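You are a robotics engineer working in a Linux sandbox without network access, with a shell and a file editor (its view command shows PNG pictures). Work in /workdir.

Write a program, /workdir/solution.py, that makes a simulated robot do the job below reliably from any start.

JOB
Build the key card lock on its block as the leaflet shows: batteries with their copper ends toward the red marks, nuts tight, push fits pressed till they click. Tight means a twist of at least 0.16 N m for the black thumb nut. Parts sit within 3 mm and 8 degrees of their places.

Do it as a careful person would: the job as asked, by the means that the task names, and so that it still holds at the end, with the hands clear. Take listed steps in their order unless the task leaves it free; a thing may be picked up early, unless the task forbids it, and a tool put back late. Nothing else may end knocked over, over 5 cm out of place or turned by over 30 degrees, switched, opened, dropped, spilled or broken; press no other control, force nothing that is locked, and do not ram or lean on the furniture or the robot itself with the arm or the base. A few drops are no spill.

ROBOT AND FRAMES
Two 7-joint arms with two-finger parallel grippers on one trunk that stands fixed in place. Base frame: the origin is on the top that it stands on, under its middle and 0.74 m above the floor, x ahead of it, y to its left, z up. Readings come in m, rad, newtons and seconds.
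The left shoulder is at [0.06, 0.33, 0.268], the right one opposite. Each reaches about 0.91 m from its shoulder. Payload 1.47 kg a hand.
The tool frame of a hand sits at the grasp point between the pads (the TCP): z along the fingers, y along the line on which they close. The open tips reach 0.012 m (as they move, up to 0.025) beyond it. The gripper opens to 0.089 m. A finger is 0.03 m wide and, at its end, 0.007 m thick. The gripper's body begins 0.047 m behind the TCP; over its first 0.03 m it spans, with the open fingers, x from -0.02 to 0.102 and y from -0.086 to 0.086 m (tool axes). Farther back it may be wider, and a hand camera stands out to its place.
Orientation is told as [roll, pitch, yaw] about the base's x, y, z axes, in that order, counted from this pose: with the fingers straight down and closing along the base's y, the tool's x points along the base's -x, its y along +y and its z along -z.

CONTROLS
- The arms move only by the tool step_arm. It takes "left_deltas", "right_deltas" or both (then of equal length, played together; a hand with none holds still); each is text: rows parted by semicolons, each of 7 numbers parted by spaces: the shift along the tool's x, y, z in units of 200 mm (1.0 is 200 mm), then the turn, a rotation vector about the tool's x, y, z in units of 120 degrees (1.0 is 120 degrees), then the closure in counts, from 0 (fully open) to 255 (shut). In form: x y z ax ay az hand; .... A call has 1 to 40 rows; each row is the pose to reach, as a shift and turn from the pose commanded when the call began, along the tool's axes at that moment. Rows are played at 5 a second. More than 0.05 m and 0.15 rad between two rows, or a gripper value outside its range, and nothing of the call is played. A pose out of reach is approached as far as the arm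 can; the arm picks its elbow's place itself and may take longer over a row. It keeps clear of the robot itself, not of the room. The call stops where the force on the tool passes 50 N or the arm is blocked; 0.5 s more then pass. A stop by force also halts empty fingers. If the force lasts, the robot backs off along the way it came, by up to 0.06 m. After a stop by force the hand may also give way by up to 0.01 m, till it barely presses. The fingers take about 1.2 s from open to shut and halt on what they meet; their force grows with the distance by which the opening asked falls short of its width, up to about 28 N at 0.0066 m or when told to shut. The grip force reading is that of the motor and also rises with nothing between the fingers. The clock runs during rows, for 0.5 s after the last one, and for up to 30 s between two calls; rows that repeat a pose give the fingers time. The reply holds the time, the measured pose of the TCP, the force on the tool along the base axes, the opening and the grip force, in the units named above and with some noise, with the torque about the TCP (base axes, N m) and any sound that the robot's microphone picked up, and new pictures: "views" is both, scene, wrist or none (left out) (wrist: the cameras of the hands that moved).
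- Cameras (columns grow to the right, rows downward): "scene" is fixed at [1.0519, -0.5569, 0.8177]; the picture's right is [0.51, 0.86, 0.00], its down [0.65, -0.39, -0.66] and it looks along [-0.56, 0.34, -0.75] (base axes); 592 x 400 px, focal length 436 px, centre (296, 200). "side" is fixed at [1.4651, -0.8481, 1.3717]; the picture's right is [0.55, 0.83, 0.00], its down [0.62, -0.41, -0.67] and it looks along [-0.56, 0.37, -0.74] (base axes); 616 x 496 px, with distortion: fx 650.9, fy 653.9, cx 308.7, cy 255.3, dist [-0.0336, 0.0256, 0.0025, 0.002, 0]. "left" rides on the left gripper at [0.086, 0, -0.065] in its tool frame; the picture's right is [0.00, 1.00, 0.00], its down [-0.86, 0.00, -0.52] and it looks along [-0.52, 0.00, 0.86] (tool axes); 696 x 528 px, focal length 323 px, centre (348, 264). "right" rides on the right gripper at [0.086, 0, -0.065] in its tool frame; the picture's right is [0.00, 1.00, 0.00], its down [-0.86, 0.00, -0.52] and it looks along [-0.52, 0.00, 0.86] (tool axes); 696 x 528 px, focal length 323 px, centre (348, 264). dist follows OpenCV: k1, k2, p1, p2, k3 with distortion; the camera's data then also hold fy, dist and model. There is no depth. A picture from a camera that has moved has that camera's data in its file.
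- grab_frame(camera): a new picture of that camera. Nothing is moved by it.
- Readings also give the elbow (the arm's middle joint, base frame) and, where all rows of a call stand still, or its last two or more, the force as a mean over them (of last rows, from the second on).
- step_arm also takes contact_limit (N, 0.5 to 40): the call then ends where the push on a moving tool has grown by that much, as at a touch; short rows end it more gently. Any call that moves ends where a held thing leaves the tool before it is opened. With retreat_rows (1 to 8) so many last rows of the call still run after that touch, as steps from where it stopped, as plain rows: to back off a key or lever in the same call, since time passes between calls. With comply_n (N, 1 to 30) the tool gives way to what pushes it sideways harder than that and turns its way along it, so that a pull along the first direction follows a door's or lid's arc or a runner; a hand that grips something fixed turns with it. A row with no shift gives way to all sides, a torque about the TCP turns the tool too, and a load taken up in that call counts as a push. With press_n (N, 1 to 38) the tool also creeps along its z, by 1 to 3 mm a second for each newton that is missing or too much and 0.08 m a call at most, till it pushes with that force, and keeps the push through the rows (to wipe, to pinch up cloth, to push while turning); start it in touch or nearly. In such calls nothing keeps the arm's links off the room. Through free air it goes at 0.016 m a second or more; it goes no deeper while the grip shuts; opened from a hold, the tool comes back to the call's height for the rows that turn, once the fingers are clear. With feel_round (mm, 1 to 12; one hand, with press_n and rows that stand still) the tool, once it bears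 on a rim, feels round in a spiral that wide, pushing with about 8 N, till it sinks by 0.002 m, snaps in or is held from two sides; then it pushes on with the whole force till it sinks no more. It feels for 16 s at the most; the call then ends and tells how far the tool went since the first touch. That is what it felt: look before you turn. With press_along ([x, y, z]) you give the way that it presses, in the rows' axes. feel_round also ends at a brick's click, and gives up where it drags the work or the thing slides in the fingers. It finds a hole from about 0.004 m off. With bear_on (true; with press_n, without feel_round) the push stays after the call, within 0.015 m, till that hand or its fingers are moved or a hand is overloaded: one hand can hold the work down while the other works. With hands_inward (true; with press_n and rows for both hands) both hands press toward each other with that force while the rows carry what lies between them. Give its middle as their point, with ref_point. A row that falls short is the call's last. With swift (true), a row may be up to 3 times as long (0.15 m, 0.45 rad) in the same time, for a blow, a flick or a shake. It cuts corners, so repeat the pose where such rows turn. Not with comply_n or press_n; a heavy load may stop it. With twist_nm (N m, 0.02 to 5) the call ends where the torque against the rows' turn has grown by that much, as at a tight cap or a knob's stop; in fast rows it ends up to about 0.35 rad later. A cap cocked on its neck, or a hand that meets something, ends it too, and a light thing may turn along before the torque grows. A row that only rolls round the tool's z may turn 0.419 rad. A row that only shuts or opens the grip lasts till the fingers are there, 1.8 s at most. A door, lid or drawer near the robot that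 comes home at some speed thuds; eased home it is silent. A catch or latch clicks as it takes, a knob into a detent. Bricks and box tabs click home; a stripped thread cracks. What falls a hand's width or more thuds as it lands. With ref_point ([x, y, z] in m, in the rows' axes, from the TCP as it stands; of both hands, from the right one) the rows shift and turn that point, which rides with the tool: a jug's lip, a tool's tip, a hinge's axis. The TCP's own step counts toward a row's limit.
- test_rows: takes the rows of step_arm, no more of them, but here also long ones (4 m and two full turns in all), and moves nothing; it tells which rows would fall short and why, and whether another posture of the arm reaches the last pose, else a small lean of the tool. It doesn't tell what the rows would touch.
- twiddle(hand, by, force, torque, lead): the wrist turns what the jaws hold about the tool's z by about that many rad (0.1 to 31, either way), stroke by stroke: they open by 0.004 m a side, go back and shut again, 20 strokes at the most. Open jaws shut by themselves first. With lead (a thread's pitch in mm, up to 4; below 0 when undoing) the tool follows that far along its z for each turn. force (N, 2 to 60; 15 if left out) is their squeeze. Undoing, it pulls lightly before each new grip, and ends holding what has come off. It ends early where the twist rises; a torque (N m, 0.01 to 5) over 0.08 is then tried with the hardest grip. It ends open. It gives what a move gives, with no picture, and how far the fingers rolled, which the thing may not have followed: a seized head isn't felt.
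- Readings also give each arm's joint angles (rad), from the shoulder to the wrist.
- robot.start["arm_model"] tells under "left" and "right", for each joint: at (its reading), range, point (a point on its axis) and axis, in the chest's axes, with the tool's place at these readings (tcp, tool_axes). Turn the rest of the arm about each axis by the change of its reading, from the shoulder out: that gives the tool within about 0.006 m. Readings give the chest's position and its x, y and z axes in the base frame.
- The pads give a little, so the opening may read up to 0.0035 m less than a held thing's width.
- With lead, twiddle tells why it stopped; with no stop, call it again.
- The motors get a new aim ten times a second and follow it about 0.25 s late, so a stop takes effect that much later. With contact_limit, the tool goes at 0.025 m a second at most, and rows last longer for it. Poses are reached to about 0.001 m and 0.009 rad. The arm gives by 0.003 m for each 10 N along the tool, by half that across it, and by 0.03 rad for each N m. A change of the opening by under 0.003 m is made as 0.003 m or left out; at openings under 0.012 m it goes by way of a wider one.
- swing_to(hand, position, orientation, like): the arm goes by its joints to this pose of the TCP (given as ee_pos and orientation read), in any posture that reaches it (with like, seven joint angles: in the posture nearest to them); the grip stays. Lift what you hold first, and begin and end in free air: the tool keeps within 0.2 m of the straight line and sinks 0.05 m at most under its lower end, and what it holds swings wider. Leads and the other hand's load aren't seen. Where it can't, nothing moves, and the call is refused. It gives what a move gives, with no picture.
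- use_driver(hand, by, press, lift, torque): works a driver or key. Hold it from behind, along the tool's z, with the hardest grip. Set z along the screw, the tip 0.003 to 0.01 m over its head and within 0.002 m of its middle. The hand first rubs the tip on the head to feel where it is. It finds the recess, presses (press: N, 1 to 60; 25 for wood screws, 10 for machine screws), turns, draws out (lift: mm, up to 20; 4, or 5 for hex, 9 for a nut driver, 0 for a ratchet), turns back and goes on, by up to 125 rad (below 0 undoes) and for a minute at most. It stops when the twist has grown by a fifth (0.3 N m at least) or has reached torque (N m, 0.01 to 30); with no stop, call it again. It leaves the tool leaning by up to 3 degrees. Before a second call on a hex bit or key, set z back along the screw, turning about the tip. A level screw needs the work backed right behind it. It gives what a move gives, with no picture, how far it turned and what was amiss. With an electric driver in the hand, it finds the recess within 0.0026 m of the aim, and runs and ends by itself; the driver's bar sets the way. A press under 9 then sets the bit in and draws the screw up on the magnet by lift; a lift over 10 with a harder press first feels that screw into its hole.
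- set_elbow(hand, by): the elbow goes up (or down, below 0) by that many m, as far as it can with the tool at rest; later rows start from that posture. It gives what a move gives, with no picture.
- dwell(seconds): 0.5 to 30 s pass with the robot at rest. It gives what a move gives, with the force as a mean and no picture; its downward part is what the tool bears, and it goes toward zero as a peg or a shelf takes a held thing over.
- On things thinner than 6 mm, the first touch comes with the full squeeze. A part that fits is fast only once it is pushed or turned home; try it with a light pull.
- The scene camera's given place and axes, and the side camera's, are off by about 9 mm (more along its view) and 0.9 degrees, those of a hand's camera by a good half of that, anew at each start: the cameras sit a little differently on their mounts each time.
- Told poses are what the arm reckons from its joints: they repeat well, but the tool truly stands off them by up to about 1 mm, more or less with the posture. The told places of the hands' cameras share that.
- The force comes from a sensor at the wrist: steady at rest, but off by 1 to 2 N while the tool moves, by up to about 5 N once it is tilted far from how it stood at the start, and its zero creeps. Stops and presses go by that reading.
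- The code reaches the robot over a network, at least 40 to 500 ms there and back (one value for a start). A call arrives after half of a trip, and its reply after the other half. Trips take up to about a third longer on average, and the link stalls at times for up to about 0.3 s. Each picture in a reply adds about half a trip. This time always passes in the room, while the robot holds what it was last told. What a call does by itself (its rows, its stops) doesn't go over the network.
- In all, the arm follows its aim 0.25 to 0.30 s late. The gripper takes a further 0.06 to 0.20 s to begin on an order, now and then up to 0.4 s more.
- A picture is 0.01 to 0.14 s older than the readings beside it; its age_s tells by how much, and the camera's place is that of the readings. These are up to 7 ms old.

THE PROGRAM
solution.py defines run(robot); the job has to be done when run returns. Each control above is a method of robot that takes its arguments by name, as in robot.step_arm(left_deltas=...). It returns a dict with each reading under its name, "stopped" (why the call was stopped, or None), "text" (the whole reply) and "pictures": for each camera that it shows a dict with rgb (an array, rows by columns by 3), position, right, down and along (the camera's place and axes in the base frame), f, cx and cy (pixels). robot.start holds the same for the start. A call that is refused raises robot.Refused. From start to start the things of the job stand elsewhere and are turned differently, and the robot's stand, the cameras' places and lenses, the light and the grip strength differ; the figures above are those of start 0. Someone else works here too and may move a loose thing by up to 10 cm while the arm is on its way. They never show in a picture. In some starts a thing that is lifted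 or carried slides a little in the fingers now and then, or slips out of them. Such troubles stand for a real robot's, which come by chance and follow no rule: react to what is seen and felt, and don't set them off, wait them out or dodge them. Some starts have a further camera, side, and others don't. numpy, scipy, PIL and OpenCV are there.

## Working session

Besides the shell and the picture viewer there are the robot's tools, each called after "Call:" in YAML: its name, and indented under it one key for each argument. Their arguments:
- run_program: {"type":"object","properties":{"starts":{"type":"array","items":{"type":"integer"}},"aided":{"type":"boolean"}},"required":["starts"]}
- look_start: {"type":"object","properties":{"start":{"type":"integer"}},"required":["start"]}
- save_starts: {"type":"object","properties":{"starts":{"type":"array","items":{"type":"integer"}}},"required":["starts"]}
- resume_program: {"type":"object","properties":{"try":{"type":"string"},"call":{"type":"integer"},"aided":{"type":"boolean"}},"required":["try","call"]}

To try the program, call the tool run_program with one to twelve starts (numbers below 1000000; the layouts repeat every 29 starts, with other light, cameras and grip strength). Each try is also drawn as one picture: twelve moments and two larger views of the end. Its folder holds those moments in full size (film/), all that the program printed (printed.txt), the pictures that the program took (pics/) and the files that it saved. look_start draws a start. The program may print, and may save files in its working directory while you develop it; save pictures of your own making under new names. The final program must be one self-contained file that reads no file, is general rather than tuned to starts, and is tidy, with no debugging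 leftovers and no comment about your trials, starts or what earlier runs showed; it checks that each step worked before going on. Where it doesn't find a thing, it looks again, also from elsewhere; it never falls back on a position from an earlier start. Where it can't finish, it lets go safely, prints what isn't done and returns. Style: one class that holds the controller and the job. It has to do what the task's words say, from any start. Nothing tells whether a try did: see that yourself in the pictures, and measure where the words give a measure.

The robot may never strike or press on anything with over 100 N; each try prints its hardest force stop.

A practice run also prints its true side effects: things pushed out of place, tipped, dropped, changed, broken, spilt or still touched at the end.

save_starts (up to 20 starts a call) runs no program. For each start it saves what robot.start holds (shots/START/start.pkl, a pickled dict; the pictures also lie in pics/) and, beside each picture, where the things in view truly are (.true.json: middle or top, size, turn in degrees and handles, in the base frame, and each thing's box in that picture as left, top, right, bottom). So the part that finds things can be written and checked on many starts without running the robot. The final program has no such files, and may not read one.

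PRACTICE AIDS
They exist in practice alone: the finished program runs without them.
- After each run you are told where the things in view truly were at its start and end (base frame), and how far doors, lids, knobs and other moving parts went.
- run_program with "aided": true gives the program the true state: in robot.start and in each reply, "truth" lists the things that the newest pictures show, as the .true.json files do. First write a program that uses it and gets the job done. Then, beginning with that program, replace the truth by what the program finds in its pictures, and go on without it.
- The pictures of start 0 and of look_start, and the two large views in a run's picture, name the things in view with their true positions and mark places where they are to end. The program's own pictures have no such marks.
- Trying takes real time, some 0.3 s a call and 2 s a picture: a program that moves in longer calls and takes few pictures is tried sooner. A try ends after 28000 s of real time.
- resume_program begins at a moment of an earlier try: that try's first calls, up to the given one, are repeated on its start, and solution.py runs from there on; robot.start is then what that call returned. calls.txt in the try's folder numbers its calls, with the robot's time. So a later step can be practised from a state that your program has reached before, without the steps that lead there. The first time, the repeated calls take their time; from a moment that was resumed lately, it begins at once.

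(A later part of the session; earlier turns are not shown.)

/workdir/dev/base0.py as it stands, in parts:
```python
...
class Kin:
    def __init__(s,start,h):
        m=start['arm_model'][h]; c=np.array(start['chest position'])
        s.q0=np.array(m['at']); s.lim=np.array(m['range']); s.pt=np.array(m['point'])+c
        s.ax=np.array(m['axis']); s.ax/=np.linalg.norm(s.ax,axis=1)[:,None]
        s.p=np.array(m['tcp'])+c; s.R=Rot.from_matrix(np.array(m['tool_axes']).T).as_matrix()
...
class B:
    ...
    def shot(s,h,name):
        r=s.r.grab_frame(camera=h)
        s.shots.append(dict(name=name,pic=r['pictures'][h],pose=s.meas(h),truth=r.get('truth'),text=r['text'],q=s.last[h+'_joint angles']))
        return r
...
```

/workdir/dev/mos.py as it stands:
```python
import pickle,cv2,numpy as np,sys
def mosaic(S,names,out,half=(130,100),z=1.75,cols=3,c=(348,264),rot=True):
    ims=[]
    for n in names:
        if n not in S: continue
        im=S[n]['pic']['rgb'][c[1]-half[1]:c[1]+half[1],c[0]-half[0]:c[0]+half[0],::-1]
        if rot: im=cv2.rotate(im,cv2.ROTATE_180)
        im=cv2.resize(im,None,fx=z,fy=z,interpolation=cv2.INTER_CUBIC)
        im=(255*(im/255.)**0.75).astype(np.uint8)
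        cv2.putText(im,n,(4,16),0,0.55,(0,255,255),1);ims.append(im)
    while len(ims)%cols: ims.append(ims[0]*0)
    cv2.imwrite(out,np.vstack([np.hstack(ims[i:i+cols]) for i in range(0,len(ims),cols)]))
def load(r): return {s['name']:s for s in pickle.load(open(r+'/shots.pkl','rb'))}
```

View /workdir/tmp/a.png

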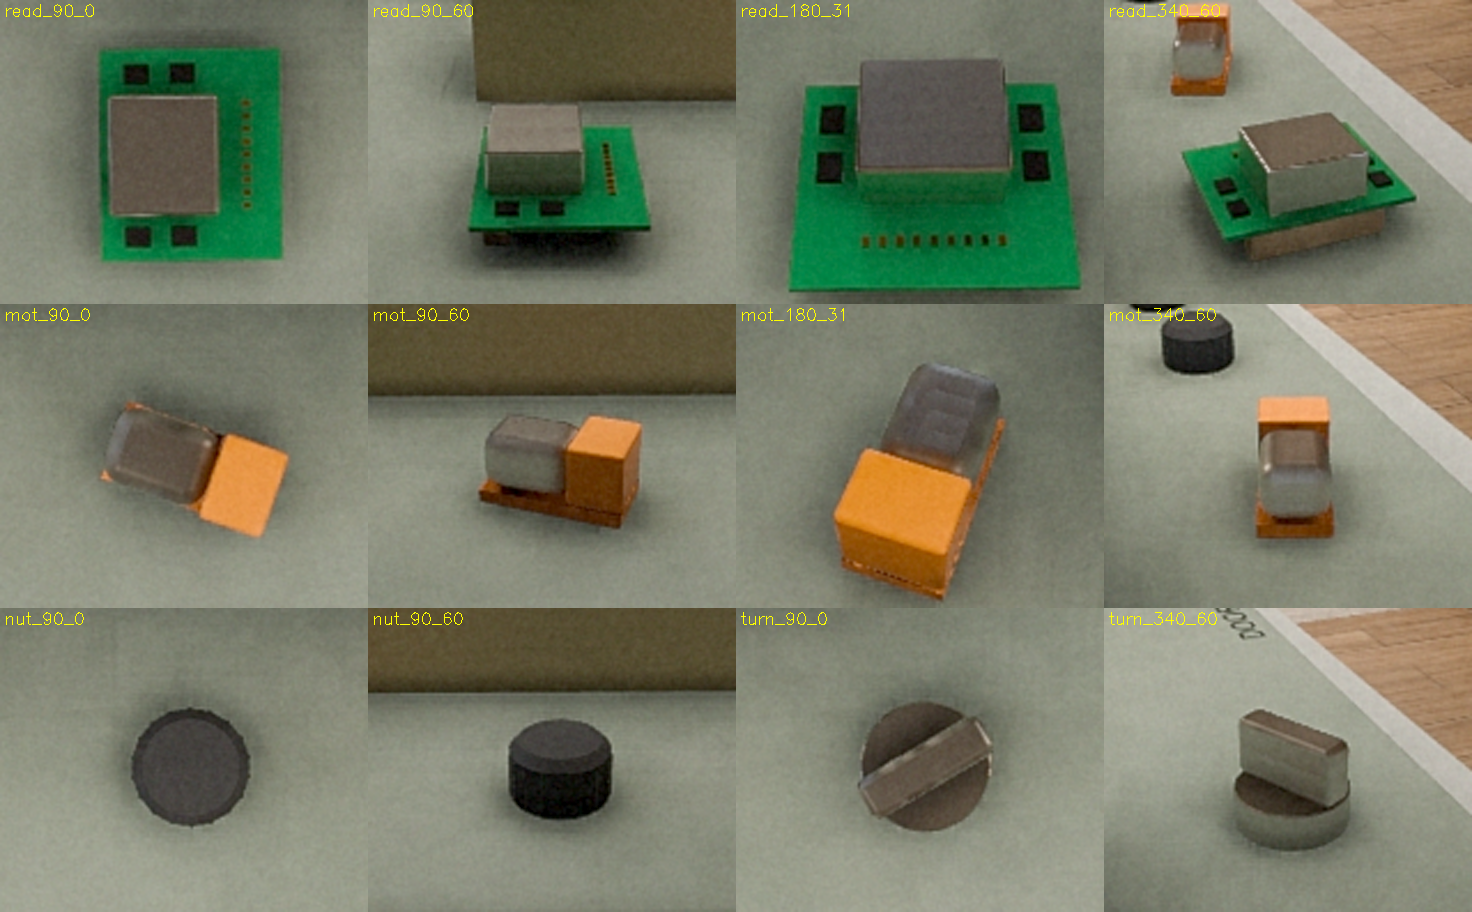

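View /workdir/tmp/b.png

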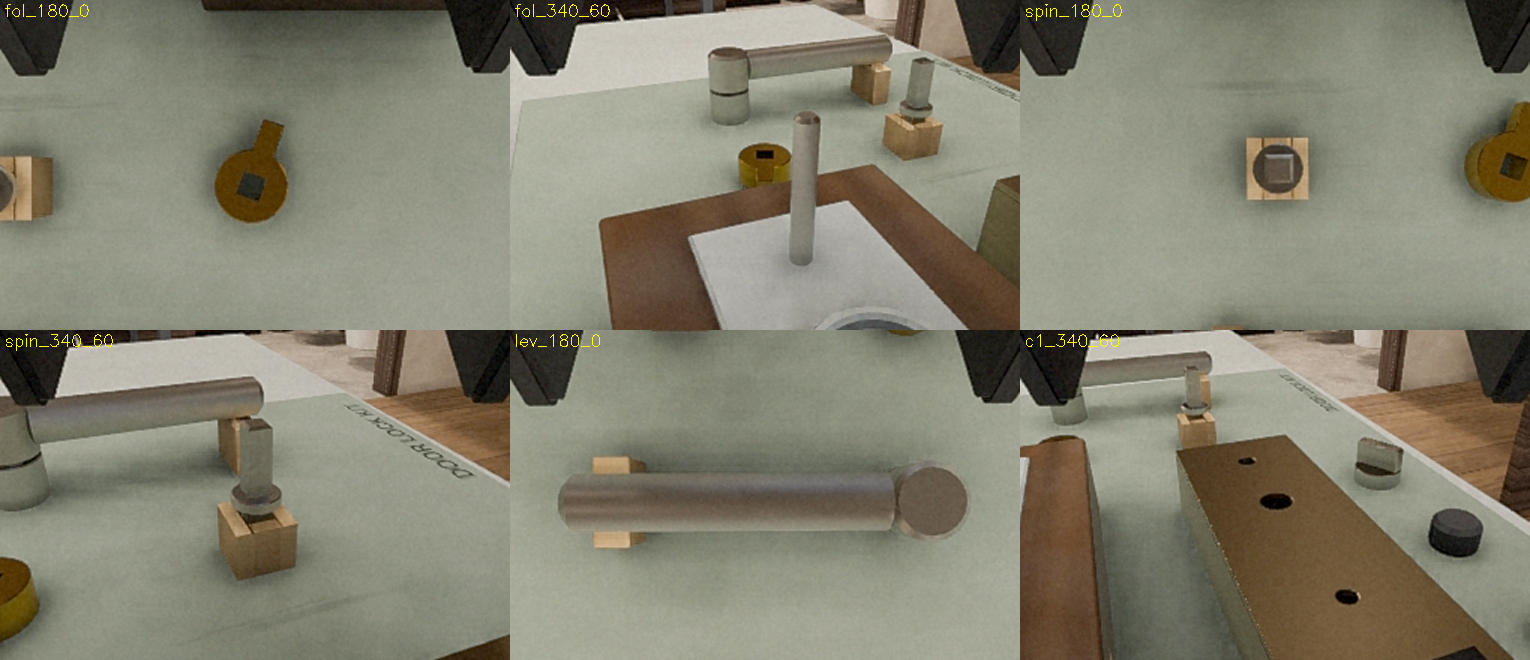

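```bash
cd /workdir
cat > dev/geo.py <<'E'
import numpy as np, cv2
from scipy.spatial.transform import Rotation

DOWN = np.diag([-1.0, 1.0, -1.0])


def rot(vector):
    return cv2.Rodrigues(np.asarray(vector, float))[0]


def rotvec(matrix):
    return Rotation.from_matrix(matrix[:3, :3]).as_rotvec()


def pose(xyz=(0, 0, 0), turn=(0, 0, 0)):
    out = np.eye(4)
    out[:3, :3] = turn if np.ndim(turn) == 2 else rot(turn)
    out[:3, 3] = xyz
    return out


def flat(x, y, z, yaw=0.0):
    return pose((x, y, z), (0, 0, yaw))


def inv(frame):
    return pose(-frame[:3, :3].T @ frame[:3, 3], frame[:3, :3].T)


def apply(frame, points):
    return np.asarray(points, float) @ frame[:3, :3].T + frame[:3, 3]


def yaw_of(frame):
    return np.arctan2(frame[1, 0], frame[0, 0])


# colour facing up, colour facing sideways, and whether the colour can be relied on
PAINT = {
    'mat': ((132, 140, 122), (90, 95, 80), 1), 'wood': ((105, 62, 35), (40, 25, 15), 1),
    'plate': ((190, 190, 186), (120, 120, 116), 1), 'black': ((30, 29, 28), (12, 12, 11), 1),
    'red': ((215, 65, 35), (120, 30, 15), 1), 'white': ((225, 215, 205), (200, 195, 190), 1),
    'blue': ((60, 130, 195), (35, 85, 135), 1), 'copper': ((115, 55, 15), (80, 45, 12), 1),
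    'green': ((10, 140, 65), (5, 60, 25), 1), 'orange': ((225, 135, 45), (135, 65, 12), 1),
    'steel': ((105, 92, 85), (110, 115, 100), 0), 'brass': ((105, 72, 10), (80, 65, 8), 1),
    'bronze': ((95, 72, 42), (72, 62, 32), 1), 'grey': ((55, 52, 52), (16, 16, 15), 1),
    'pine': ((200, 165, 120), (130, 100, 60), 1), 'hole': ((45, 45, 40), (45, 45, 40), 1),
}
NAMES = list(PAINT)
UP, SIDE, SURE = (np.array([PAINT[n][k] for n in NAMES], float) for k in range(3))


def box(x0, x1, y0, y1, z0, z1, paint, use=1.0):
    return (np.array([x0, y0, z0]) / 1e3, np.array([x1, y1, z1]) / 1e3, -1, NAMES.index(paint), use)


def cyl(axis, u, v, radius, a0, a1, paint, use=1.0):
    low, high = [u - radius, v - radius], [u + radius, v + radius]
    low.insert(axis, a0)
    high.insert(axis, a1)
    return (np.array(low) / 1e3, np.array(high) / 1e3, axis, NAMES.index(paint), use)


class Shape:
    """A rigid thing made of boxes and cylinders."""

    def __init__(self, solids, step=0.0012, counts=None):
        self.low, self.high, self.axis, self.paint, self.use = (np.array(c) for c in zip(*solids))
        self.mid, self.half = (self.low + self.high) / 2, (self.high - self.low) / 2
        self.centre = (self.low.min(0) + self.high.max(0)) / 2
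        self.radius = np.linalg.norm(self.high.max(0) - self.centre)
        self.counts = counts or [np.maximum(2, np.round(2 * h / step)).astype(int) for h in self.half]
        points, tangents, owner = [np.zeros((0, 3))], [np.zeros((0, 3))], []
        eye = np.eye(3)
        for k in np.flatnonzero(self.use > 0):
            mid, half, axis, count = self.mid[k], self.half[k], self.axis[k], self.counts[k]
            for a in (range(3) if axis < 0 else [axis]):
                b, c = (a + 1) % 3, (a + 2) % 3
                if axis < 0:
                    run = ((np.arange(count[a]) + 0.5) / count[a] * 2 - 1)[:, None] * half[a] * eye[a]
                    new = [(mid + run + sb * half[b] * eye[b] + sc * half[c] * eye[c], np.tile(eye[a], (count[a], 1)))
                           for sb in (-1, 1) for sc in (-1, 1)]
                else:
                    angle = np.linspace(0, 2 * np.pi, 3 * count[b] + 4, endpoint=False)[:, None]
                    ring = half[b] * (np.cos(angle) * eye[b] + np.sin(angle) * eye[c])
                    new = [(mid + ring + s * half[a] * eye[a], np.cos(angle) * eye[c] - np.sin(angle) * eye[b])
                           for s in (-1, 1)]
                for p, t in new:
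                    points.append(p)
                    tangents.append(t)
                    owner += [k] * len(p)
        self.points, self.tangents, self.owner = np.vstack(points), np.vstack(tangents), np.array(owner, int)

    def edges(self, eye):
        """Points on the sharp edges and on the outlines of the cylinders as seen from eye."""
        points, tangents, owner = [self.points], [self.tangents], [self.owner]
        for k in np.flatnonzero((self.use > 0) & (self.axis >= 0)):
            a, count = self.axis[k], self.counts[k][self.axis[k]]
            along = np.eye(3)[a]
            out = (eye - self.mid[k]) * (1 - along)
            radius, distance = self.half[k][(a + 1) % 3], np.linalg.norm(out) + 1e-9
            cos = min(1.0, radius / distance)
            run = ((np.arange(count) + 0.5) / count * 2 - 1)[:, None] * self.half[k][a] * along
            for side in (-1, 1):
                rim = (cos * out + side * np.sqrt(1 - cos * cos) * np.cross(along, out)) * radius / distance
                points.append(self.mid[k] + rim + run)
                tangents.append(np.tile(along, (count, 1)))
                owner.append(np.full(count, k))
        return np.vstack(points), np.vstack(tangents), np.concatenate(owner)

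    def cast(self, eye, rays):
        """Distance, solid and surface normal at which each unit ray from eye first meets the shape."""
        best, which, normal = np.full(len(rays), np.inf), np.zeros(len(rays), int), np.zeros((len(rays), 3))
        for k, axis in enumerate(self.axis):
            to = self.mid[k] - eye
            near = np.flatnonzero(to @ to - np.maximum(rays @ to, 0) ** 2 <= self.half[k] @ self.half[k])
            if not len(near):
                continue
            ray = rays[near] + 1e-12
            enter, leave = (to - np.sign(ray) * self.half[k]) / ray, (to + np.sign(ray) * self.half[k]) / ray
            if axis >= 0:
                b, c = (axis + 1) % 3, (axis + 2) % 3
                qa, qb = ray[:, b] ** 2 + ray[:, c] ** 2, ray[:, b] * to[b] + ray[:, c] * to[c]
                disc = qb * qb - qa * (to[b] ** 2 + to[c] ** 2 - self.half[k][b] ** 2)
                root = np.sqrt(np.maximum(disc, 0))
                enter[:, b] = enter[:, c] = np.where(disc > 0, (qb - root) / qa, np.inf)
                leave[:, b] = leave[:, c] = (qb + root) / qa
            t, face = enter.max(1), enter.argmax(1)
            hit = (t < leave.min(1)) & (t > 0) & (t < best[near])
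            t, face, ray, near = t[hit], face[hit], ray[hit], near[hit]
            n = -np.eye(3)[face] * np.sign(ray)
            if axis >= 0:
                n = np.where((face == axis)[:, None], n, (ray * t[:, None] - to) * (1 - np.eye(3)[axis]) / self.half[k][b])
            best[near], which[near], normal[near] = t, k, n
        return best, which, normal


class View:
    """A picture with the pose of its camera (columns: right, down, along, position)."""

    def __init__(self, picture, camera):
        self.rgb = picture['rgb'].astype(np.float32)
        self.f, self.c = picture['f'], np.array([picture['cx'], picture['cy']]) - 0.5
        self.camera = camera

    def project(self, points, camera=None):
        local = apply(inv(self.camera if camera is None else camera), points)
        return local[..., :2] / np.maximum(local[..., 2:], 1e-3) * self.f + self.c

    def rays(self, pixels):
        local = np.c_[(pixels - self.c) / self.f, np.ones(len(pixels))]
        return local @ self.camera[:3, :3].T / np.linalg.norm(local, axis=1)[:, None]

    def inside(self, pixels, margin=2):
        return ((pixels > margin) & (pixels < np.array(self.rgb.shape[1::-1]) - 1 - margin)).all(-1)

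    def sample(self, pixels):
        grid = pixels.reshape(len(pixels), -1, 2).astype(np.float32)
        out = cv2.remap(self.rgb, grid[..., 0], grid[..., 1], cv2.INTER_LINEAR, borderMode=cv2.BORDER_REPLICATE)
        return out.reshape(*pixels.shape[:-1], 3)

    def trace(self, pixels, scene):
        """What the scene, a list of (shape, pose), shows at these pixels: depth, paint, colour and owner."""
        eye, rays = self.camera[:3, 3], self.rays(pixels)
        depth, paint = np.full(len(rays), np.inf), np.zeros(len(rays), int)
        up, owner = np.ones(len(rays)), np.full(len(rays), -1)
        for index, (shape, frame) in enumerate(scene):
            to = apply(frame, shape.centre) - eye
            near = np.flatnonzero(to @ to - np.maximum(rays @ to, 0) ** 2 <= shape.radius ** 2)
            if len(near):
                t, which, normal = shape.cast(apply(inv(frame), eye), rays[near] @ frame[:3, :3])
                hit = t < depth[near]
                near = near[hit]
                depth[near], paint[near], owner[near] = t[hit], shape.paint[which[hit]], index
                up[near] = np.clip(normal[hit] @ frame[2, :3], 0, 1)
        return depth, paint, UP[paint] * up[:, None] + SIDE[paint] * (1 - up[:, None]), owner


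class Edges:
    """The edges of one shape that a view should show, and the picture's edge strength across each of them."""
    STEP = 0.5

    def __init__(self, view, shape, frame, others=(), reach=4.0):
        self.view = view
        eye, scene = view.camera[:3, 3], [(shape, frame), *others]
        local, tangent, owner = shape.edges(apply(inv(frame), eye))
        world = apply(frame, local)
        pixel = view.project(world)
        keep = np.flatnonzero(view.inside(pixel, 3))
        keep = keep[view.trace(pixel[keep], scene)[0] > np.linalg.norm(world[keep] - eye, axis=1) - 3e-4]
        pixel = pixel[keep]
        run = view.project(world[keep] + tangent[keep] @ frame[:3, :3].T * 1e-3) - pixel
        length = np.linalg.norm(run, axis=1) + 1e-9
        run /= length[:, None]
        normal = run[:, ::-1] * (1, -1)
        probes = pixel[:, None] + normal[:, None] * np.array([-2.5, -0.7, 0.7, 2.5])[:, None]
        _, paint, colour, _ = view.trace(probes.reshape(-1, 2), scene)
        paint, colour = paint.reshape(-1, 4), colour.reshape(-1, 4, 3)
        change = colour[:, 2] - colour[:, 1]
        contrast = np.linalg.norm(change, axis=1)
        clutter = np.linalg.norm(colour[:, [0, 3]] - colour[:, [1, 2]], axis=2).max(1)
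        good = (contrast > 14) & (clutter < 0.6 * contrast + 25)
        self.index, self.pixel, self.normal = keep[good], pixel[good], normal[good]
        self.points = local[self.index]
        signed = (SURE[paint[good, 1:3]].min(1) > 0) | (contrast[good] > 90)
        foreshortened = np.minimum(1, length[good] * np.linalg.norm(world[self.index] - eye, axis=1) / view.f * 1e3)
        self.weight = shape.use[owner[self.index]] * foreshortened * np.clip(contrast[good] / 80, 0.4, 1)
        self.offsets = np.arange(-reach, reach + 1e-6, self.STEP)
        self.strength = np.zeros((len(self.index), len(self.offsets)))
        if len(self.index):
            across = np.arange(-reach - 1, reach + 1 + 1e-6, self.STEP)
            line = self.pixel[:, None] + self.normal[:, None] * across[:, None]
            profile = sum(view.sample(line + run[good][:, None] * s) for s in (-1, 0, 1)) / 3
            slope = (profile[:, 4:] + profile[:, 3:-1] - profile[:, 1:-3] - profile[:, :-4]) / 2
            toward = np.einsum('nkc,nc->nk', slope, change[good] / contrast[good, None])
            self.strength = np.where(signed[:, None], np.maximum(toward, 0), np.linalg.norm(slope, axis=2))
        self.expected = contrast[good]

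    def misses(self, frame, camera=None):
        """How far each edge point has moved across its edge, in pixels, if the shape stands at frame."""
        return ((self.view.project(apply(frame, self.points), camera) - self.pixel) * self.normal).sum(-1)

    def peaks(self, spread):
        """Offset of the nearest strong edge for each point, and the trust in it."""
        s = self.strength
        crest = (s[:, 1:-1] >= s[:, :-2]) & (s[:, 1:-1] > s[:, 2:])
        merit = crest * np.sqrt(s[:, 1:-1]) * np.exp(-0.5 * (self.offsets[1:-1] / spread) ** 2)
        k, rows = merit.argmax(1) + 1, np.arange(len(s))
        left, top, right = s[rows, k - 1], s[rows, k], s[rows, k + 1]
        shift = np.clip(0.5 * (right - left) / np.maximum(2 * top - left - right, 1e-6), -1, 1)
        trust = (merit.max(1) > 0) * np.clip((top - 8) / np.minimum(0.35 * self.expected + 5, 40), 0, 1)
        return self.offsets[k] + shift * self.STEP, trust
E
cat > dev/parts0.py <<'E'
from geo import *
def frame4(x0,x1,y,w,z0,z1,paint,use=1):
    return [box(x0,x0+w,-y,y,z0,z1,paint,use),box(x1-w,x1,-y,y,z0,z1,paint,use),box(x0,x1,-y,-y+w,z0,z1,paint,use),box(x0,x1,y-w,y,z0,z1,paint,use)]
def block(wx=180,wy=48,wz=40,px=159,py=25,pz=43,f0=-139,f1=-13,fy=23,fw=3,fz=46,sx=0,sy=16.5,sr=3,sz=49,k0=17,k1=31,ky=15.5,kw=3,kz=49,
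          t0=-150,t1=39,tr=4.5,tz=71,hr=2.7,hz=85,m0=46.5,m1=69.5,my=18.7,mw=2.5,mz=47,nx=80.5,ny=7.3,nr=2,nz=53,rx=100,rr=16.7,rz=46,ri=13.8,qx=141,qr=3.3,qz=85):
    s=[box(-wx,wx,-wy,wy,0,wz,'wood'),box(-px,px,-py,py,wz,pz,'plate')]
    s+=frame4(f0,f1,fy,fw,pz,fz,'plate')+frame4(k0,k1,ky,kw,pz,kz,'black')+frame4(m0,m1,my,mw,pz,mz,'plate')
    for y in(-1,1): s+=[cyl(2,sx,y*sy,sr,pz,sz,'brass'),cyl(2,nx,y*ny,nr,pz,nz,'plate')]
    for t in(t0,t1): s+=[cyl(2,t,0,tr,pz,tz,'plate'),cyl(2,t,0,hr,tz,hz,'steel')]
    s+=[cyl(2,rx,0,rr,pz,rz,'plate'),cyl(2,qx,0,qr,pz,qz,'steel')]
    return s
E
cat > dev/fitlib.py <<'E'
import pickle,inspect
from geo import *
from scipy.optimize import least_squares
def toolpose(s): return pose(s['pose'][0],s['pose'][1])
def campose(p): return pose(p['position'],Rotation.from_matrix(np.array([p['right'],p['down'],p['along']]).T).as_matrix())
def load(r): return {s['name']:s for s in pickle.load(open(r+'/shots.pkl','rb'))}
FING=Shape([box(-16,16,44,56,-45,13,'black',0),box(-16,16,-56,-44,-45,13,'black',0),box(-25,25,-90,-40,-80,-25,'black',0),box(-25,25,40,90,-80,-25,'black',0)])
def mkview(s,dc):
    v=View(s['pic'],campose(s['pic'])@pose(dc[:3]/1e3,dc[3:]/1e2)); v.told=campose(s['pic']); v.tool=toolpose(s); v.name=s['name']
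    return v
def fit(shots,fn,dims,free,P,dc,freecam=False,freepose=(0,1,3),sched=(6,4,3,2,1.5,1,1),others=(),verbose=True,per=False,pw=0.3):
    d={k:v.default for k,v in inspect.signature(fn).parameters.items()}; d.update(dims); P=np.array(P,float); dc=np.array(dc,float); d0=dict(d)
    fr=lambda P:flat(P[0]/1e3,P[1]/1e3,P[2]/1e3,np.radians(P[3]))
    for sp in sched:
        sh=Shape(fn(**d)); E=[]
        for s in shots:
            v=mkview(s,dc); e=Edges(v,sh,fr(P),[(FING,v.tool),*others],reach=max(3,2*sp))
            if len(e.index)>10: e.off,e.tr=e.peaks(sp); E.append(e)
        def unpack(x):
            dd=dict(d); PP=P.copy(); cc=dc.copy()
            for i,k in enumerate(free): dd[k]=d[k]+x[i]
            PP[list(freepose)]+=x[len(free):len(free)+len(freepose)]
            if freecam: cc=cc+x[-6:]
            return dd,PP,cc
        def res(x):
            dd,PP,cc=unpack(x); s2=Shape(fn(**dd),counts=sh.counts); out=[]; F=fr(PP)
            for e in E:
                cam=e.view.told@pose(cc[:3]/1e3,cc[3:]/1e2)
                e.points=s2.edges(apply(inv(F),cam[:3,3]))[0][e.index]
                out.append(e.misses(F,cam)-e.off)
            return np.concatenate(out)
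        n=len(free)+len(freepose)+6*freecam; r0=res(np.zeros(n)); J=np.array([(res(np.eye(n)[i]*0.01)-r0)/0.01 for i in range(n)]).T
        w0=np.concatenate([e.weight*e.tr for e in E]); x=np.zeros(n)
        for i in range(10):
            r=r0+J@x; w=w0/(1+(r/(0.5*sp))**2)
            x=-np.linalg.solve(J.T@(J*w[:,None])+pw*np.eye(n),J.T@(w*r0))
        d,P,dc=unpack(x); r=r0+J@x
    if verbose:
        print(fn.__name__,'n',len(r),'med',np.median(np.abs(r[w0>0.2])).round(2),'P',P.round(2),'dc',dc.round(2)); print('  ',', '.join('%s=%.2f'%(k,d[k]) for k in free))
    return d,P,dc
def overlay(shots,sh,F,dc,out,half=(80,66),z=4,cols=3,others=(),at=None):
    ims=[]
    for s in shots:
        v=mkview(s,dc); e=Edges(v,sh,F,[(FING,v.tool),*others]); c=v.project(apply(F,sh.centre if at is None else at)).round().astype(int)
        M=np.array([[z,0,-z*(c[0]-half[0])],[0,z,-z*(c[1]-half[1])]],float)
        im=cv2.warpAffine(s['pic']['rgb'][:,:,::-1],M,(int(2*half[0]*z),int(2*half[1]*z)),flags=cv2.INTER_CUBIC)
        im=(255*(im/255.)**0.7).astype(np.uint8)
        off,tr=e.peaks(1.5)
        for p,o,t in zip(e.pixel@M[:,:2].T+M[:,2],off,tr): cv2.circle(im,tuple(p.round().astype(int)),1,(0,255,255) if abs(o)<0.8 and t>0.3 else (255,0,255),-1)
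        im=cv2.rotate(im,cv2.ROTATE_180); cv2.putText(im,s['name'],(4,16),0,0.55,(0,255,255),1); ims.append(im)
    while len(ims)%cols: ims.append(ims[0]*0)
    cv2.imwrite(out,np.vstack([np.hstack(ims[i:i+cols]) for i in range(0,len(ims),cols)]))
E
cd dev; time python - <<'E'
from fitlib import *; from parts0 import *
np.set_printoptions(suppress=True,linewidth=160)
S=load('../runs/006_start0')
sh=[s for n,s in S.items() if n[0]=='b' and n[1] in '0123']
d,P,dc=fit(sh,block,{},['px','py'],[581,-98,8,8],np.zeros(6),True,sched=(12,8,6,4,3,2))
allk=[k for k in d if k not in('wx','wy','ri')]
d,P,dc=fit(sh,block,d,['px','py','pz','wz','k0','k1','ky','kz','sx','sy','sz'],P,dc,True,freepose=(0,1,2,3),sched=(2,2,1.5))
d,P,dc=fit(sh,block,d,allk,P,dc,True,freepose=(0,1,2,3),sched=(3,3,2,2,1.5,1,1))
pickle.dump((d,P,dc),open('blockfit.pkl','wb'))
overlay([S[n] for n in('b2_90_31','b2_180_31','b2_90_60','b2_340_60')],Shape(block(**d)),flat(*P[:3]/1e3,np.radians(P[3])),dc,'../tmp/a.png',half=(150,90),z=2.4,cols=2,at=[0.05,0,0.055])
E
```

```text
block n 59041 med 0.69 P [580.6  -97.37   8.     8.29] dc [ 0.81  2.71 -4.42 -0.47  0.26  0.48]
   px=158.55, py=25.09
block n 61620 med 0.51 P [580.98 -97.29   9.24   8.29] dc [ 0.81  3.37 -4.29 -0.25  0.26  0.52]
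   px=157.90, py=25.06, pz=42.06, wz=38.41, k0=16.18, k1=27.97, ky=15.34, kz=49.35, sx=-1.92, sy=16.08, sz=48.65
block n 61780 med 0.4 P [581.19 -97.25   9.49   8.29] dc [ 0.8   3.24 -3.89 -0.29  0.28  0.51]
   wz=37.87, px=157.72, py=25.01, pz=41.84, f0=-140.20, f1=-14.64, fy=23.32, fw=3.18, fz=45.86, sx=-2.16, sy=16.06, sr=2.61, sz=48.71, k0=16.08, k1=27.60, ky=15.32, kw=2.57, kz=49.00, t0=-149.43, t1=38.82, tr=4.43, tz=69.38, hr=2.42, hz=83.02, m0=46.14, m1=67.72, my=18.88, mw=2.32, mz=46.41, nx=78.44, ny=7.19, nr=1.84, nz=53.28, rx=99.07, rr=16.12, rz=45.25, qx=138.04, qr=2.90, qz=85.66
real	0m25.703s
user	0m27.846s
sys	0m0.555s
```

View /workdir/tmp/a.png

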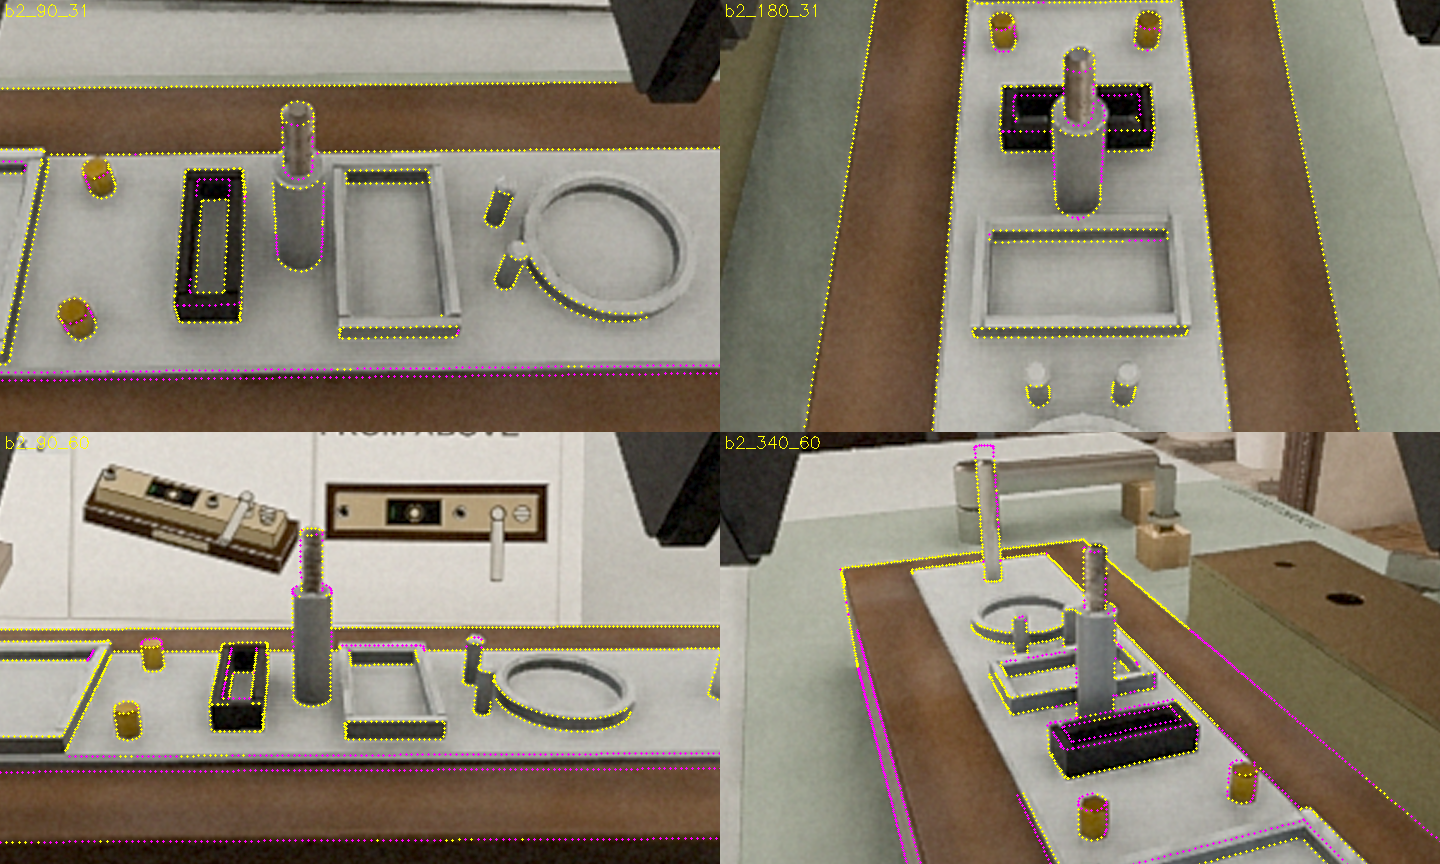

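```bash
cd /workdir/dev; python - <<'E'
s=open('fitlib.py').read()
s=s.replace("""    v=View(s['pic'],campose(s['pic'])@pose(dc[:3]/1e3,dc[3:]/1e2)); v.told=campose(s['pic'])""","""    t=pose(s.get('shift',(0,0,0)))@campose(s['pic'])
    v=View(s['pic'],t@pose(dc[:3]/1e3,dc[3:]/1e2)); v.told=t; v.shot=s""")
s=s.replace("""        def res(x):
""","""        def res(x,sft=(0,0,0)):
""").replace("cam=e.view.told@pose","cam=pose(sft)@e.view.told@pose")
s=s.replace("""        for i in range(10):
            r=r0+J@x; w=w0/(1+(r/(0.5*sp))**2)
            x=-np.linalg.solve(J.T@(J*w[:,None])+pw*np.eye(n),J.T@(w*r0))
        d,P,dc=unpack(x); r=r0+J@x
""","""        pr=np.full(n,pw); x0=np.zeros(n)
        if per:
            Js=np.array([(res(np.zeros(n),np.eye(3)[i]*1e-5)-r0)/0.01 for i in range(3)]).T; own=np.concatenate([np.full(len(e.index),i) for i,e in enumerate(E)])
            J=np.hstack([J]+[Js*(own==i)[:,None] for i in range(len(E))]); pr=np.r_[pr,np.full(3*len(E),per)]
            x0=np.r_[x0,np.concatenate([np.array(e.view.shot.get('shift',(0,0,0)))*1e3 for e in E])]; x=np.zeros(len(pr))
        for i in range(8):
            r=r0+J@x; w=w0/(1+(r/(0.5*sp))**2)
            x=-np.linalg.solve(J.T@(J*w[:,None])+np.diag(pr),J.T@(w*r0)+pr*x0)
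        d,P,dc=unpack(x[:n]); r=r0+J@x
        if per:
            for i,e in enumerate(E): e.view.shot['shift']=(x0+x)[n+3*i:n+3*i+3]/1e3
""")
open('fitlib.py','w').write(s)
E
cat >> parts0.py <<'E'
def holder(L=59,W=19.5,ew=3.5,ez=16,fz=2.5,mw=2,mz=16,sw=2,sz=11,lz=6,n0=17,n1=40,dw=0.9,dz=8,py=8.2,ph=4.5,p0=-13,p1=44,pl=7.5,q0=-42,q1=15,rz=0.3):
    s=[box(-L,L,-W,W,0,lz*0+fz,'black'),box(-L,-L+ew,-W,W,0,ez,'black'),box(L-ew,L,-W,W,0,ez,'black'),box(L-ew,L,-W,W,ez,ez+rz,'red'),box(-mw,mw,-W,W,0,mz,'black'),box(-L,L,-dw,dw,0,dz,'black')]
    for y in(-1,1):
        a,b=sorted((y*W,y*(W-sw)))
        s+=[box(-L,L,a,b,0,lz,'black'),box(-L,-n1,a,b,0,sz,'black'),box(-n0,n0,a,b,0,sz,'black'),box(n1,L,a,b,0,sz,'black')]
        for p in(p0,p1): s+=[box(p-pl,p+pl,y*py-ph,y*py+ph,fz,fz+.05,'red'),box(p-4,p+4,y*py-1,y*py+1,fz,fz+.1,'white'),box(p-1,p+1,y*py-4,y*py+4,fz,fz+.1,'white')]
        for q in(q0,q1): s+=[box(q-3.5,q+3.5,y*py-1,y*py+1,fz,fz+.1,'white')]
    return s
def battery(r=7,x0=-25,x1=24,c0=11,zc=7):
    return [cyl(0,0,zc,r,x0,c0,'blue'),cyl(0,0,zc,r,c0,x1,'copper'),cyl(0,0,zc,r-.2,x1,x1+.3,'blue'),cyl(0,0,zc,2.5,x1,x1+1.3,'steel',0)]
def reader(L=18,W=21,z0=8,z1=9.6,c0=-15,c1=5,cy=11,cz=21,a=-11,b=-2,ay=16,ah=2.5,aw=2,az=10.6):
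    s=[box(-L,L,-W,W,z0,z1,'green'),box(c0,c1,-cy,cy,z1,cz,'steel'),box(8,14,-12,12,2,z0,'black',0)]
    for x in(a,b):
        for y in(-ay,ay): s.append(box(x-ah,x+ah,y-aw,y+aw,z1,az,'black'))
    return s
def motor(W=8,L=16,bz=3,g1=-4,g0=-16,gw=7.5,gz=18,mw=7,m1=15,mz=16):
    return [box(-W,W,-L,L,0,bz,'orange'),box(-gw,gw,g0,g1,bz,gz,'orange'),box(-mw,mw,g1,m1,bz,mz,'steel',0.3)]
def nut(r=11,z=12,r2=9.3,z2=14):
    return [cyl(2,0,0,r,0,z,'grey'),cyl(2,0,0,r2,z,z2,'grey')]
def turn(r=12.5,z=10,L=12.5,W=3.5,z2=23):
    return [cyl(2,0,0,r,0,z,'steel'),box(-L,L,-W,W,z,z2,'steel')]
def follower(r=13,z=13,t=-24,tw=4,t0=7,t1=13,h=4.5):
    return [cyl(2,0,0,r,0,z,'brass'),box(t,-r+1,-tw,tw,t0,t1,'brass'),box(-h,h,-h,h,z,z+.02,'hole')]
def spindle(h=4,z=51,r=8.5,c0=24,c1=27,sw=11.5,sz=19):
    return [box(-h,h,-h,h,0,z,'steel'),cyl(2,0,0,r,c0,c1,'steel'),box(-sw,sw,-sw,sw,0,sz,'pine')]
def lever(r=12,z=18,r2=11,z2=42,br=8.5,bz=33,bl=-110):
    return [cyl(2,0,0,r,0,z,'steel'),cyl(2,0,0,r2,z,z2,'steel'),cyl(1,0,bz,br,bl,0,'steel')]
def cover(L=162,W=29,z=34,p0=-75,p1=-2,pw=21,h0=-150,h1=39,h2=99,h3=138,r0=4,r2=6.5,r3=4,cx=-33,cr=4,g=-63,gw=1.2,gl=8):
    return [box(-L,L,-W,W,0,z,'bronze'),box(p0,p1,-pw,pw,z,z+.3,'black'),cyl(2,cx,0,cr,z,z+.35,'white'),box(g-gw,g+gw,-gl,gl,z,z+.35,'green')]+[cyl(2,h,0,r,z,z+.02,'black') for h,r in((h0,r0),(h1,r0),(h2,r2),(h3,r3))]
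E
cat > fitall.py <<'E'
from fitlib import *; from parts0 import *
np.set_printoptions(suppress=True,linewidth=160)
S=load('../runs/006_start0')
sh=[s for n,s in S.items() if n[0]=='b' and n[1] in '0123']
d,P,dc=pickle.load(open('blockfit.pkl','rb'))
for k in d:
    if k[-1]=='z': d[k]+=P[2]-8
P[2]=8; d['qz']=84
allk=[k for k in d if k not in('ri',)]
d,P,dc=fit(sh,block,d,allk,P,dc,True,sched=(2,2,1.5,1,1),per=30)
for s in sh: print(s['name'],(s['shift']*1e3).round(1),end='; ')
pickle.dump((d,P,dc),open('blockfit2.pkl','wb'))
E
time python fitall.py
```

```text
block n 61066 med 0.25 P [581.21 -97.31   8.     8.23] dc [ 0.97  2.49 -2.81 -0.54  0.22  0.58]
   wx=179.40, wy=47.53, wz=39.15, px=157.47, py=24.88, pz=42.73, f0=-139.88, f1=-14.52, fy=23.29, fw=3.44, fz=46.40, sx=-2.10, sy=16.01, sr=2.66, sz=49.20, k0=16.02, k1=27.75, ky=15.34, kw=2.81, kz=49.44, t0=-149.29, t1=38.87, tr=4.44, tz=69.92, hr=2.45, hz=83.48, m0=45.95, m1=67.86, my=18.95, mw=2.64, mz=47.24, nx=78.43, ny=7.19, nr=1.88, nz=53.91, rx=99.01, rr=16.22, rz=46.05, qx=137.94, qr=2.95, qz=81.92
b2_90_0 [ 0.2  0.2 -0.3]; b1_90_0 [ 0.2  0.2 -0.1]; b0_90_0 [ 0.3  0.3 -0.5]; b3_90_31 [-0.  -0.2 -0. ]; b2_90_31 [ 0.1 -0.1 -0. ]; b1_90_31 [-0.1 -0.   0. ]; b0_90_31 [-0.2 -0.  -0.2]; b3_90_60 [ 0.1 -0.8 -0.2]; b2_90_60 [ 0.1 -0.7 -0.1]; b1_90_60 [-0.1 -0.6 -0.4]; b0_90_60 [-0.2 -0.3 -0.6]; b3_180_31 [ 0.1 -0.3 -0.2]; b2_180_31 [ 0.1 -0.1 -0.3]; b1_180_31 [-0.3  0.   0. ]; b0_180_31 [-0.2  0.1 -0.1]; b3_180_0 [-0.4  0.2 -0.3]; b2_180_0 [-0.1  0.3 -0.1]; b1_180_0 [-0.4  0.3 -0.2]; b0_180_0 [-0.2  0.4 -0.3]; b3_270_31 [-0.  -0.3  0.3]; b2_270_31 [0.1 0.  0.2]; b1_270_31 [-0.1  0.3  0.3]; b0_270_31 [0.1 0.1 0.1]; b3_340_31 [ 0.5 -0.2  0.6]; b2_340_31 [ 0.1 -0.2 -0. ]; b1_340_31 [ 0.3 -0.1 -0.2]; b0_340_31 [ 0.4  0.1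 -0.4]; b3_340_60 [0.1 0.3 0.2]; b2_340_60 [-0.2  0.3  0.1]; b1_340_60 [-0.3  0.5  0.1]; b0_340_60 [-0.2  0.3 -0.1]; 
real	0m13.083s
user	0m14.617s
sys	0m0.670s
```

```bash
cd /workdir/dev; cat > fitparts.py <<'E'
from fitlib import *; from parts0 import *
import sys
np.set_printoptions(suppress=True,linewidth=160)
S=load('../runs/006_start0')
d,P,dc=pickle.load(open('blockfit2.pkl','rb'))
B=flat(*P[:3]/1e3,np.radians(P[3])); blk=(Shape(block(**d)),B); out={}
def at(x,y,yaw): 
    p=apply(B,[x/1e3,y/1e3,0])*1e3; return [p[0],p[1],8,P[3]+yaw]
J=[('hold',holder,at(-284,-156.5,4),['L','W','ew','ez','fz','mw','mz','sz','lz','n0','n1','py','ph','p0','p1','pl','q0','q1','dz'],(0,1,3),['hold']),
('bat',battery,at(-245,-30,180),['r','x1','c0'],(0,1,3),['bat']),
('read',reader,at(-138,-201,0),['L','W','z0','z1','c0','c1','cy','cz','a','b','ay','ah','aw','az'],(0,1,3),['read']),
('mot',motor,at(-59,-200,70),['W','L','bz','g1','g0','gw','gz','mw','m1','mz'],(0,1,3),['mot']),
('nut',nut,at(26,-200,0),['r','z','r2','z2'],(0,1),['nut']),
('turn',turn,at(156,-199,30),['r','z','L','W','z2'],(0,1,3),['turn']),
('fol',follower,at(245,-29,-20),['r','z','t','tw','t0','t1','h'],(0,1,3),['fol','spin','lev']),
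('spin',spindle,at(246,-114,0),['h','z','r','c0','c1','sw','sz'],(0,1,3),['fol','spin','lev']),
('lev',lever,at(320,-33,0),['r','z','r2','z2','br','bz','bl'],(0,1,3),['fol','spin','lev']),
('c',cover,at(0.5,-117,0),['L','W','z','p0','p1','pw','h0','h1','h2','h3','r0','r2','r3','cx','cr','g','gw','gl'],(0,1,3),['c0','c1'])]
ims=[]
for n,fn,P0,free,fp,pre in J:
    sh=[s for k,s in S.items() if k.split('_')[0] in pre]
    dd,PP,_=fit(sh,fn,{},[],P0,dc,freepose=fp,sched=(6,4),others=[blk],verbose=False)
    dd,PP,_=fit(sh,fn,dd,free,PP,dc,freepose=fp,sched=(8,6,4,3,2),others=[blk],verbose=False)
    dd,PP,_=fit(sh,fn,dd,free,PP,dc,freepose=fp,sched=(2,1.5,1.5,1),others=[blk],per=10)
    print('   rel',(apply(inv(B),PP[:3]/1e3)*1e3).round(1),round(PP[3]-P[3],1)); out[n]=(dd,PP)
    v=[s for s in sh if s['name'].startswith(pre[0] if len(pre)<3 else n) and s['name'].endswith('60')][-1]
    big=n in('hold','lev','c')
    overlay([v],Shape(fn(**dd)),flat(*PP[:3]/1e3,np.radians(PP[3])),dc,'../tmp/t.png',half=(150,120) if big else (60,48),z=1.2 if big else 3,cols=1,others=[blk]) if n!='lev' else overlay([S['fol_340_60']],Shape(fn(**dd)),flat(*PP[:3]/1e3,np.radians(PP[3])),dc,'../tmp/t.png',half=(75,60),z=2.4,cols=1)
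    ims.append(cv2.imread('../tmp/t.png')) if n!='lev' or 1 else 0
while len(ims)%4: ims.append(ims[0]*0)
cv2.imwrite('../tmp/a.png',np.vstack([np.hstack(ims[i:i+4]) for i in range(0,len(ims),4)]))
pickle.dump(out,open('partfit.pkl','wb'))
E
sed -i "s/v=\[s for s in sh if s\['name'\].startswith(pre\[0\] if len(pre)<3 else n) and s\['name'\].endswith('60')\]\[-1\]/v=([sh[0]]+[s for s in sh if s['name'].startswith(pre[0] if len(pre)<3 else n) and s['name'].endswith('60')])[-1]/" fitparts.py; time python fitparts.py
```

```text
holder n 9630 med 0.21 P [ 321.66 -291.94    8.     12.22] dc [ 0.97  2.49 -2.81 -0.54  0.22  0.58]
   L=59.05, W=19.38, ew=4.49, ez=15.29, fz=3.71, mw=2.23, mz=15.11, sz=10.24, lz=3.54, n0=16.26, n1=40.49, py=9.03, ph=4.27, p0=-16.13, p1=40.60, pl=7.80, q0=-43.03, q1=13.66, dz=9.93
   rel [-284.7 -155.5    0. ] 4.0
battery n 1253 med 0.21 P [ 342.45 -160.64    8.    188.18] dc [ 0.97  2.49 -2.81 -0.54  0.22  0.58]
   r=6.76, x1=22.09, c0=9.73
   rel [-245.4  -28.5    0. ] 179.9
reader n 2340 med 0.17 P [ 472.61 -315.55    8.      8.2 ] dc [ 0.97  2.49 -2.81 -0.54  0.22  0.58]
   L=17.90, W=20.92, z0=7.56, z1=9.07, c0=-15.01, c1=5.06, cy=10.98, cz=19.70, a=-10.47, b=-1.48, ay=15.97, ah=2.46, aw=1.96, az=10.39
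   rel [-138.7 -200.4    0. ] -0.0
motor n 1236 med 0.22 P [ 550.7  -304.05    8.     78.13] dc [ 0.97  2.49 -2.81 -0.54  0.22  0.58]
   W=7.91, L=16.02, bz=3.12, g1=-4.12, g0=-16.03, gw=7.94, gz=16.84, mw=6.52, m1=14.86, mz=14.97
   rel [ -59.8 -200.2    0. ] 69.9
nut n 1701 med 0.16 P [ 634.86 -291.88    8.      8.23] dc [ 0.97  2.49 -2.81 -0.54  0.22  0.58]
   r=11.13, z=11.12, r2=11.12, z2=11.12
   rel [  25.2 -200.2    0. ] 0.0
turn n 838 med 0.34 P [ 763.35 -273.08    8.     38.25] dc [ 0.97  2.49 -2.81 -0.54  0.22  0.58]
   r=12.80, z=8.75, L=12.43, W=3.28, z2=22.41
   rel [ 155.1 -200.     0. ] 30.0
follower n 921 med 0.2 P [828.19 -92.09   8.   -11.9 ] dc [ 0.97  2.49 -2.81 -0.54  0.22  0.58]
   r=12.66, z=12.71, t=-23.74, tw=3.84, t0=4.80, t1=12.57, h=4.16
   rel [245.2 -30.2   0. ] -20.1
spindle n 946 med 0.13 P [ 840.27 -176.14    8.      8.26] dc [ 0.97  2.49 -2.81 -0.54  0.22  0.58]
   h=3.99, z=49.65, r=8.71, c0=26.60, c1=26.60, sw=10.67, sz=17.72
   rel [ 245.1 -115.1    0. ] 0.0
lever n 1756 med 0.13 P [903.16 -86.32   8.     8.16] dc [ 0.97  2.49 -2.81 -0.54  0.22  0.58]
   r=11.95, z=18.55, r2=9.92, z2=42.06, br=8.93, bz=32.62, bl=-107.06
   rel [320.2 -35.2   0. ] -0.1
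cover n 17238 med 0.16 P [ 597.99 -213.21    8.      8.23] dc [ 0.97  2.49 -2.81 -0.54  0.22  0.58]
   L=161.63, W=28.85, z=34.06, p0=-79.74, p1=9.91, pw=21.86, h0=-148.67, h1=38.98, h2=98.95, h3=137.94, r0=3.34, r2=6.48, r3=3.92, cx=-34.92, cr=5.81, g=-71.70, gw=1.10, gl=8.93
   rel [   0.  -117.1    0. ] 0.0
real	0m10.389s
user	0m13.143s
sys	0m0.380s
```

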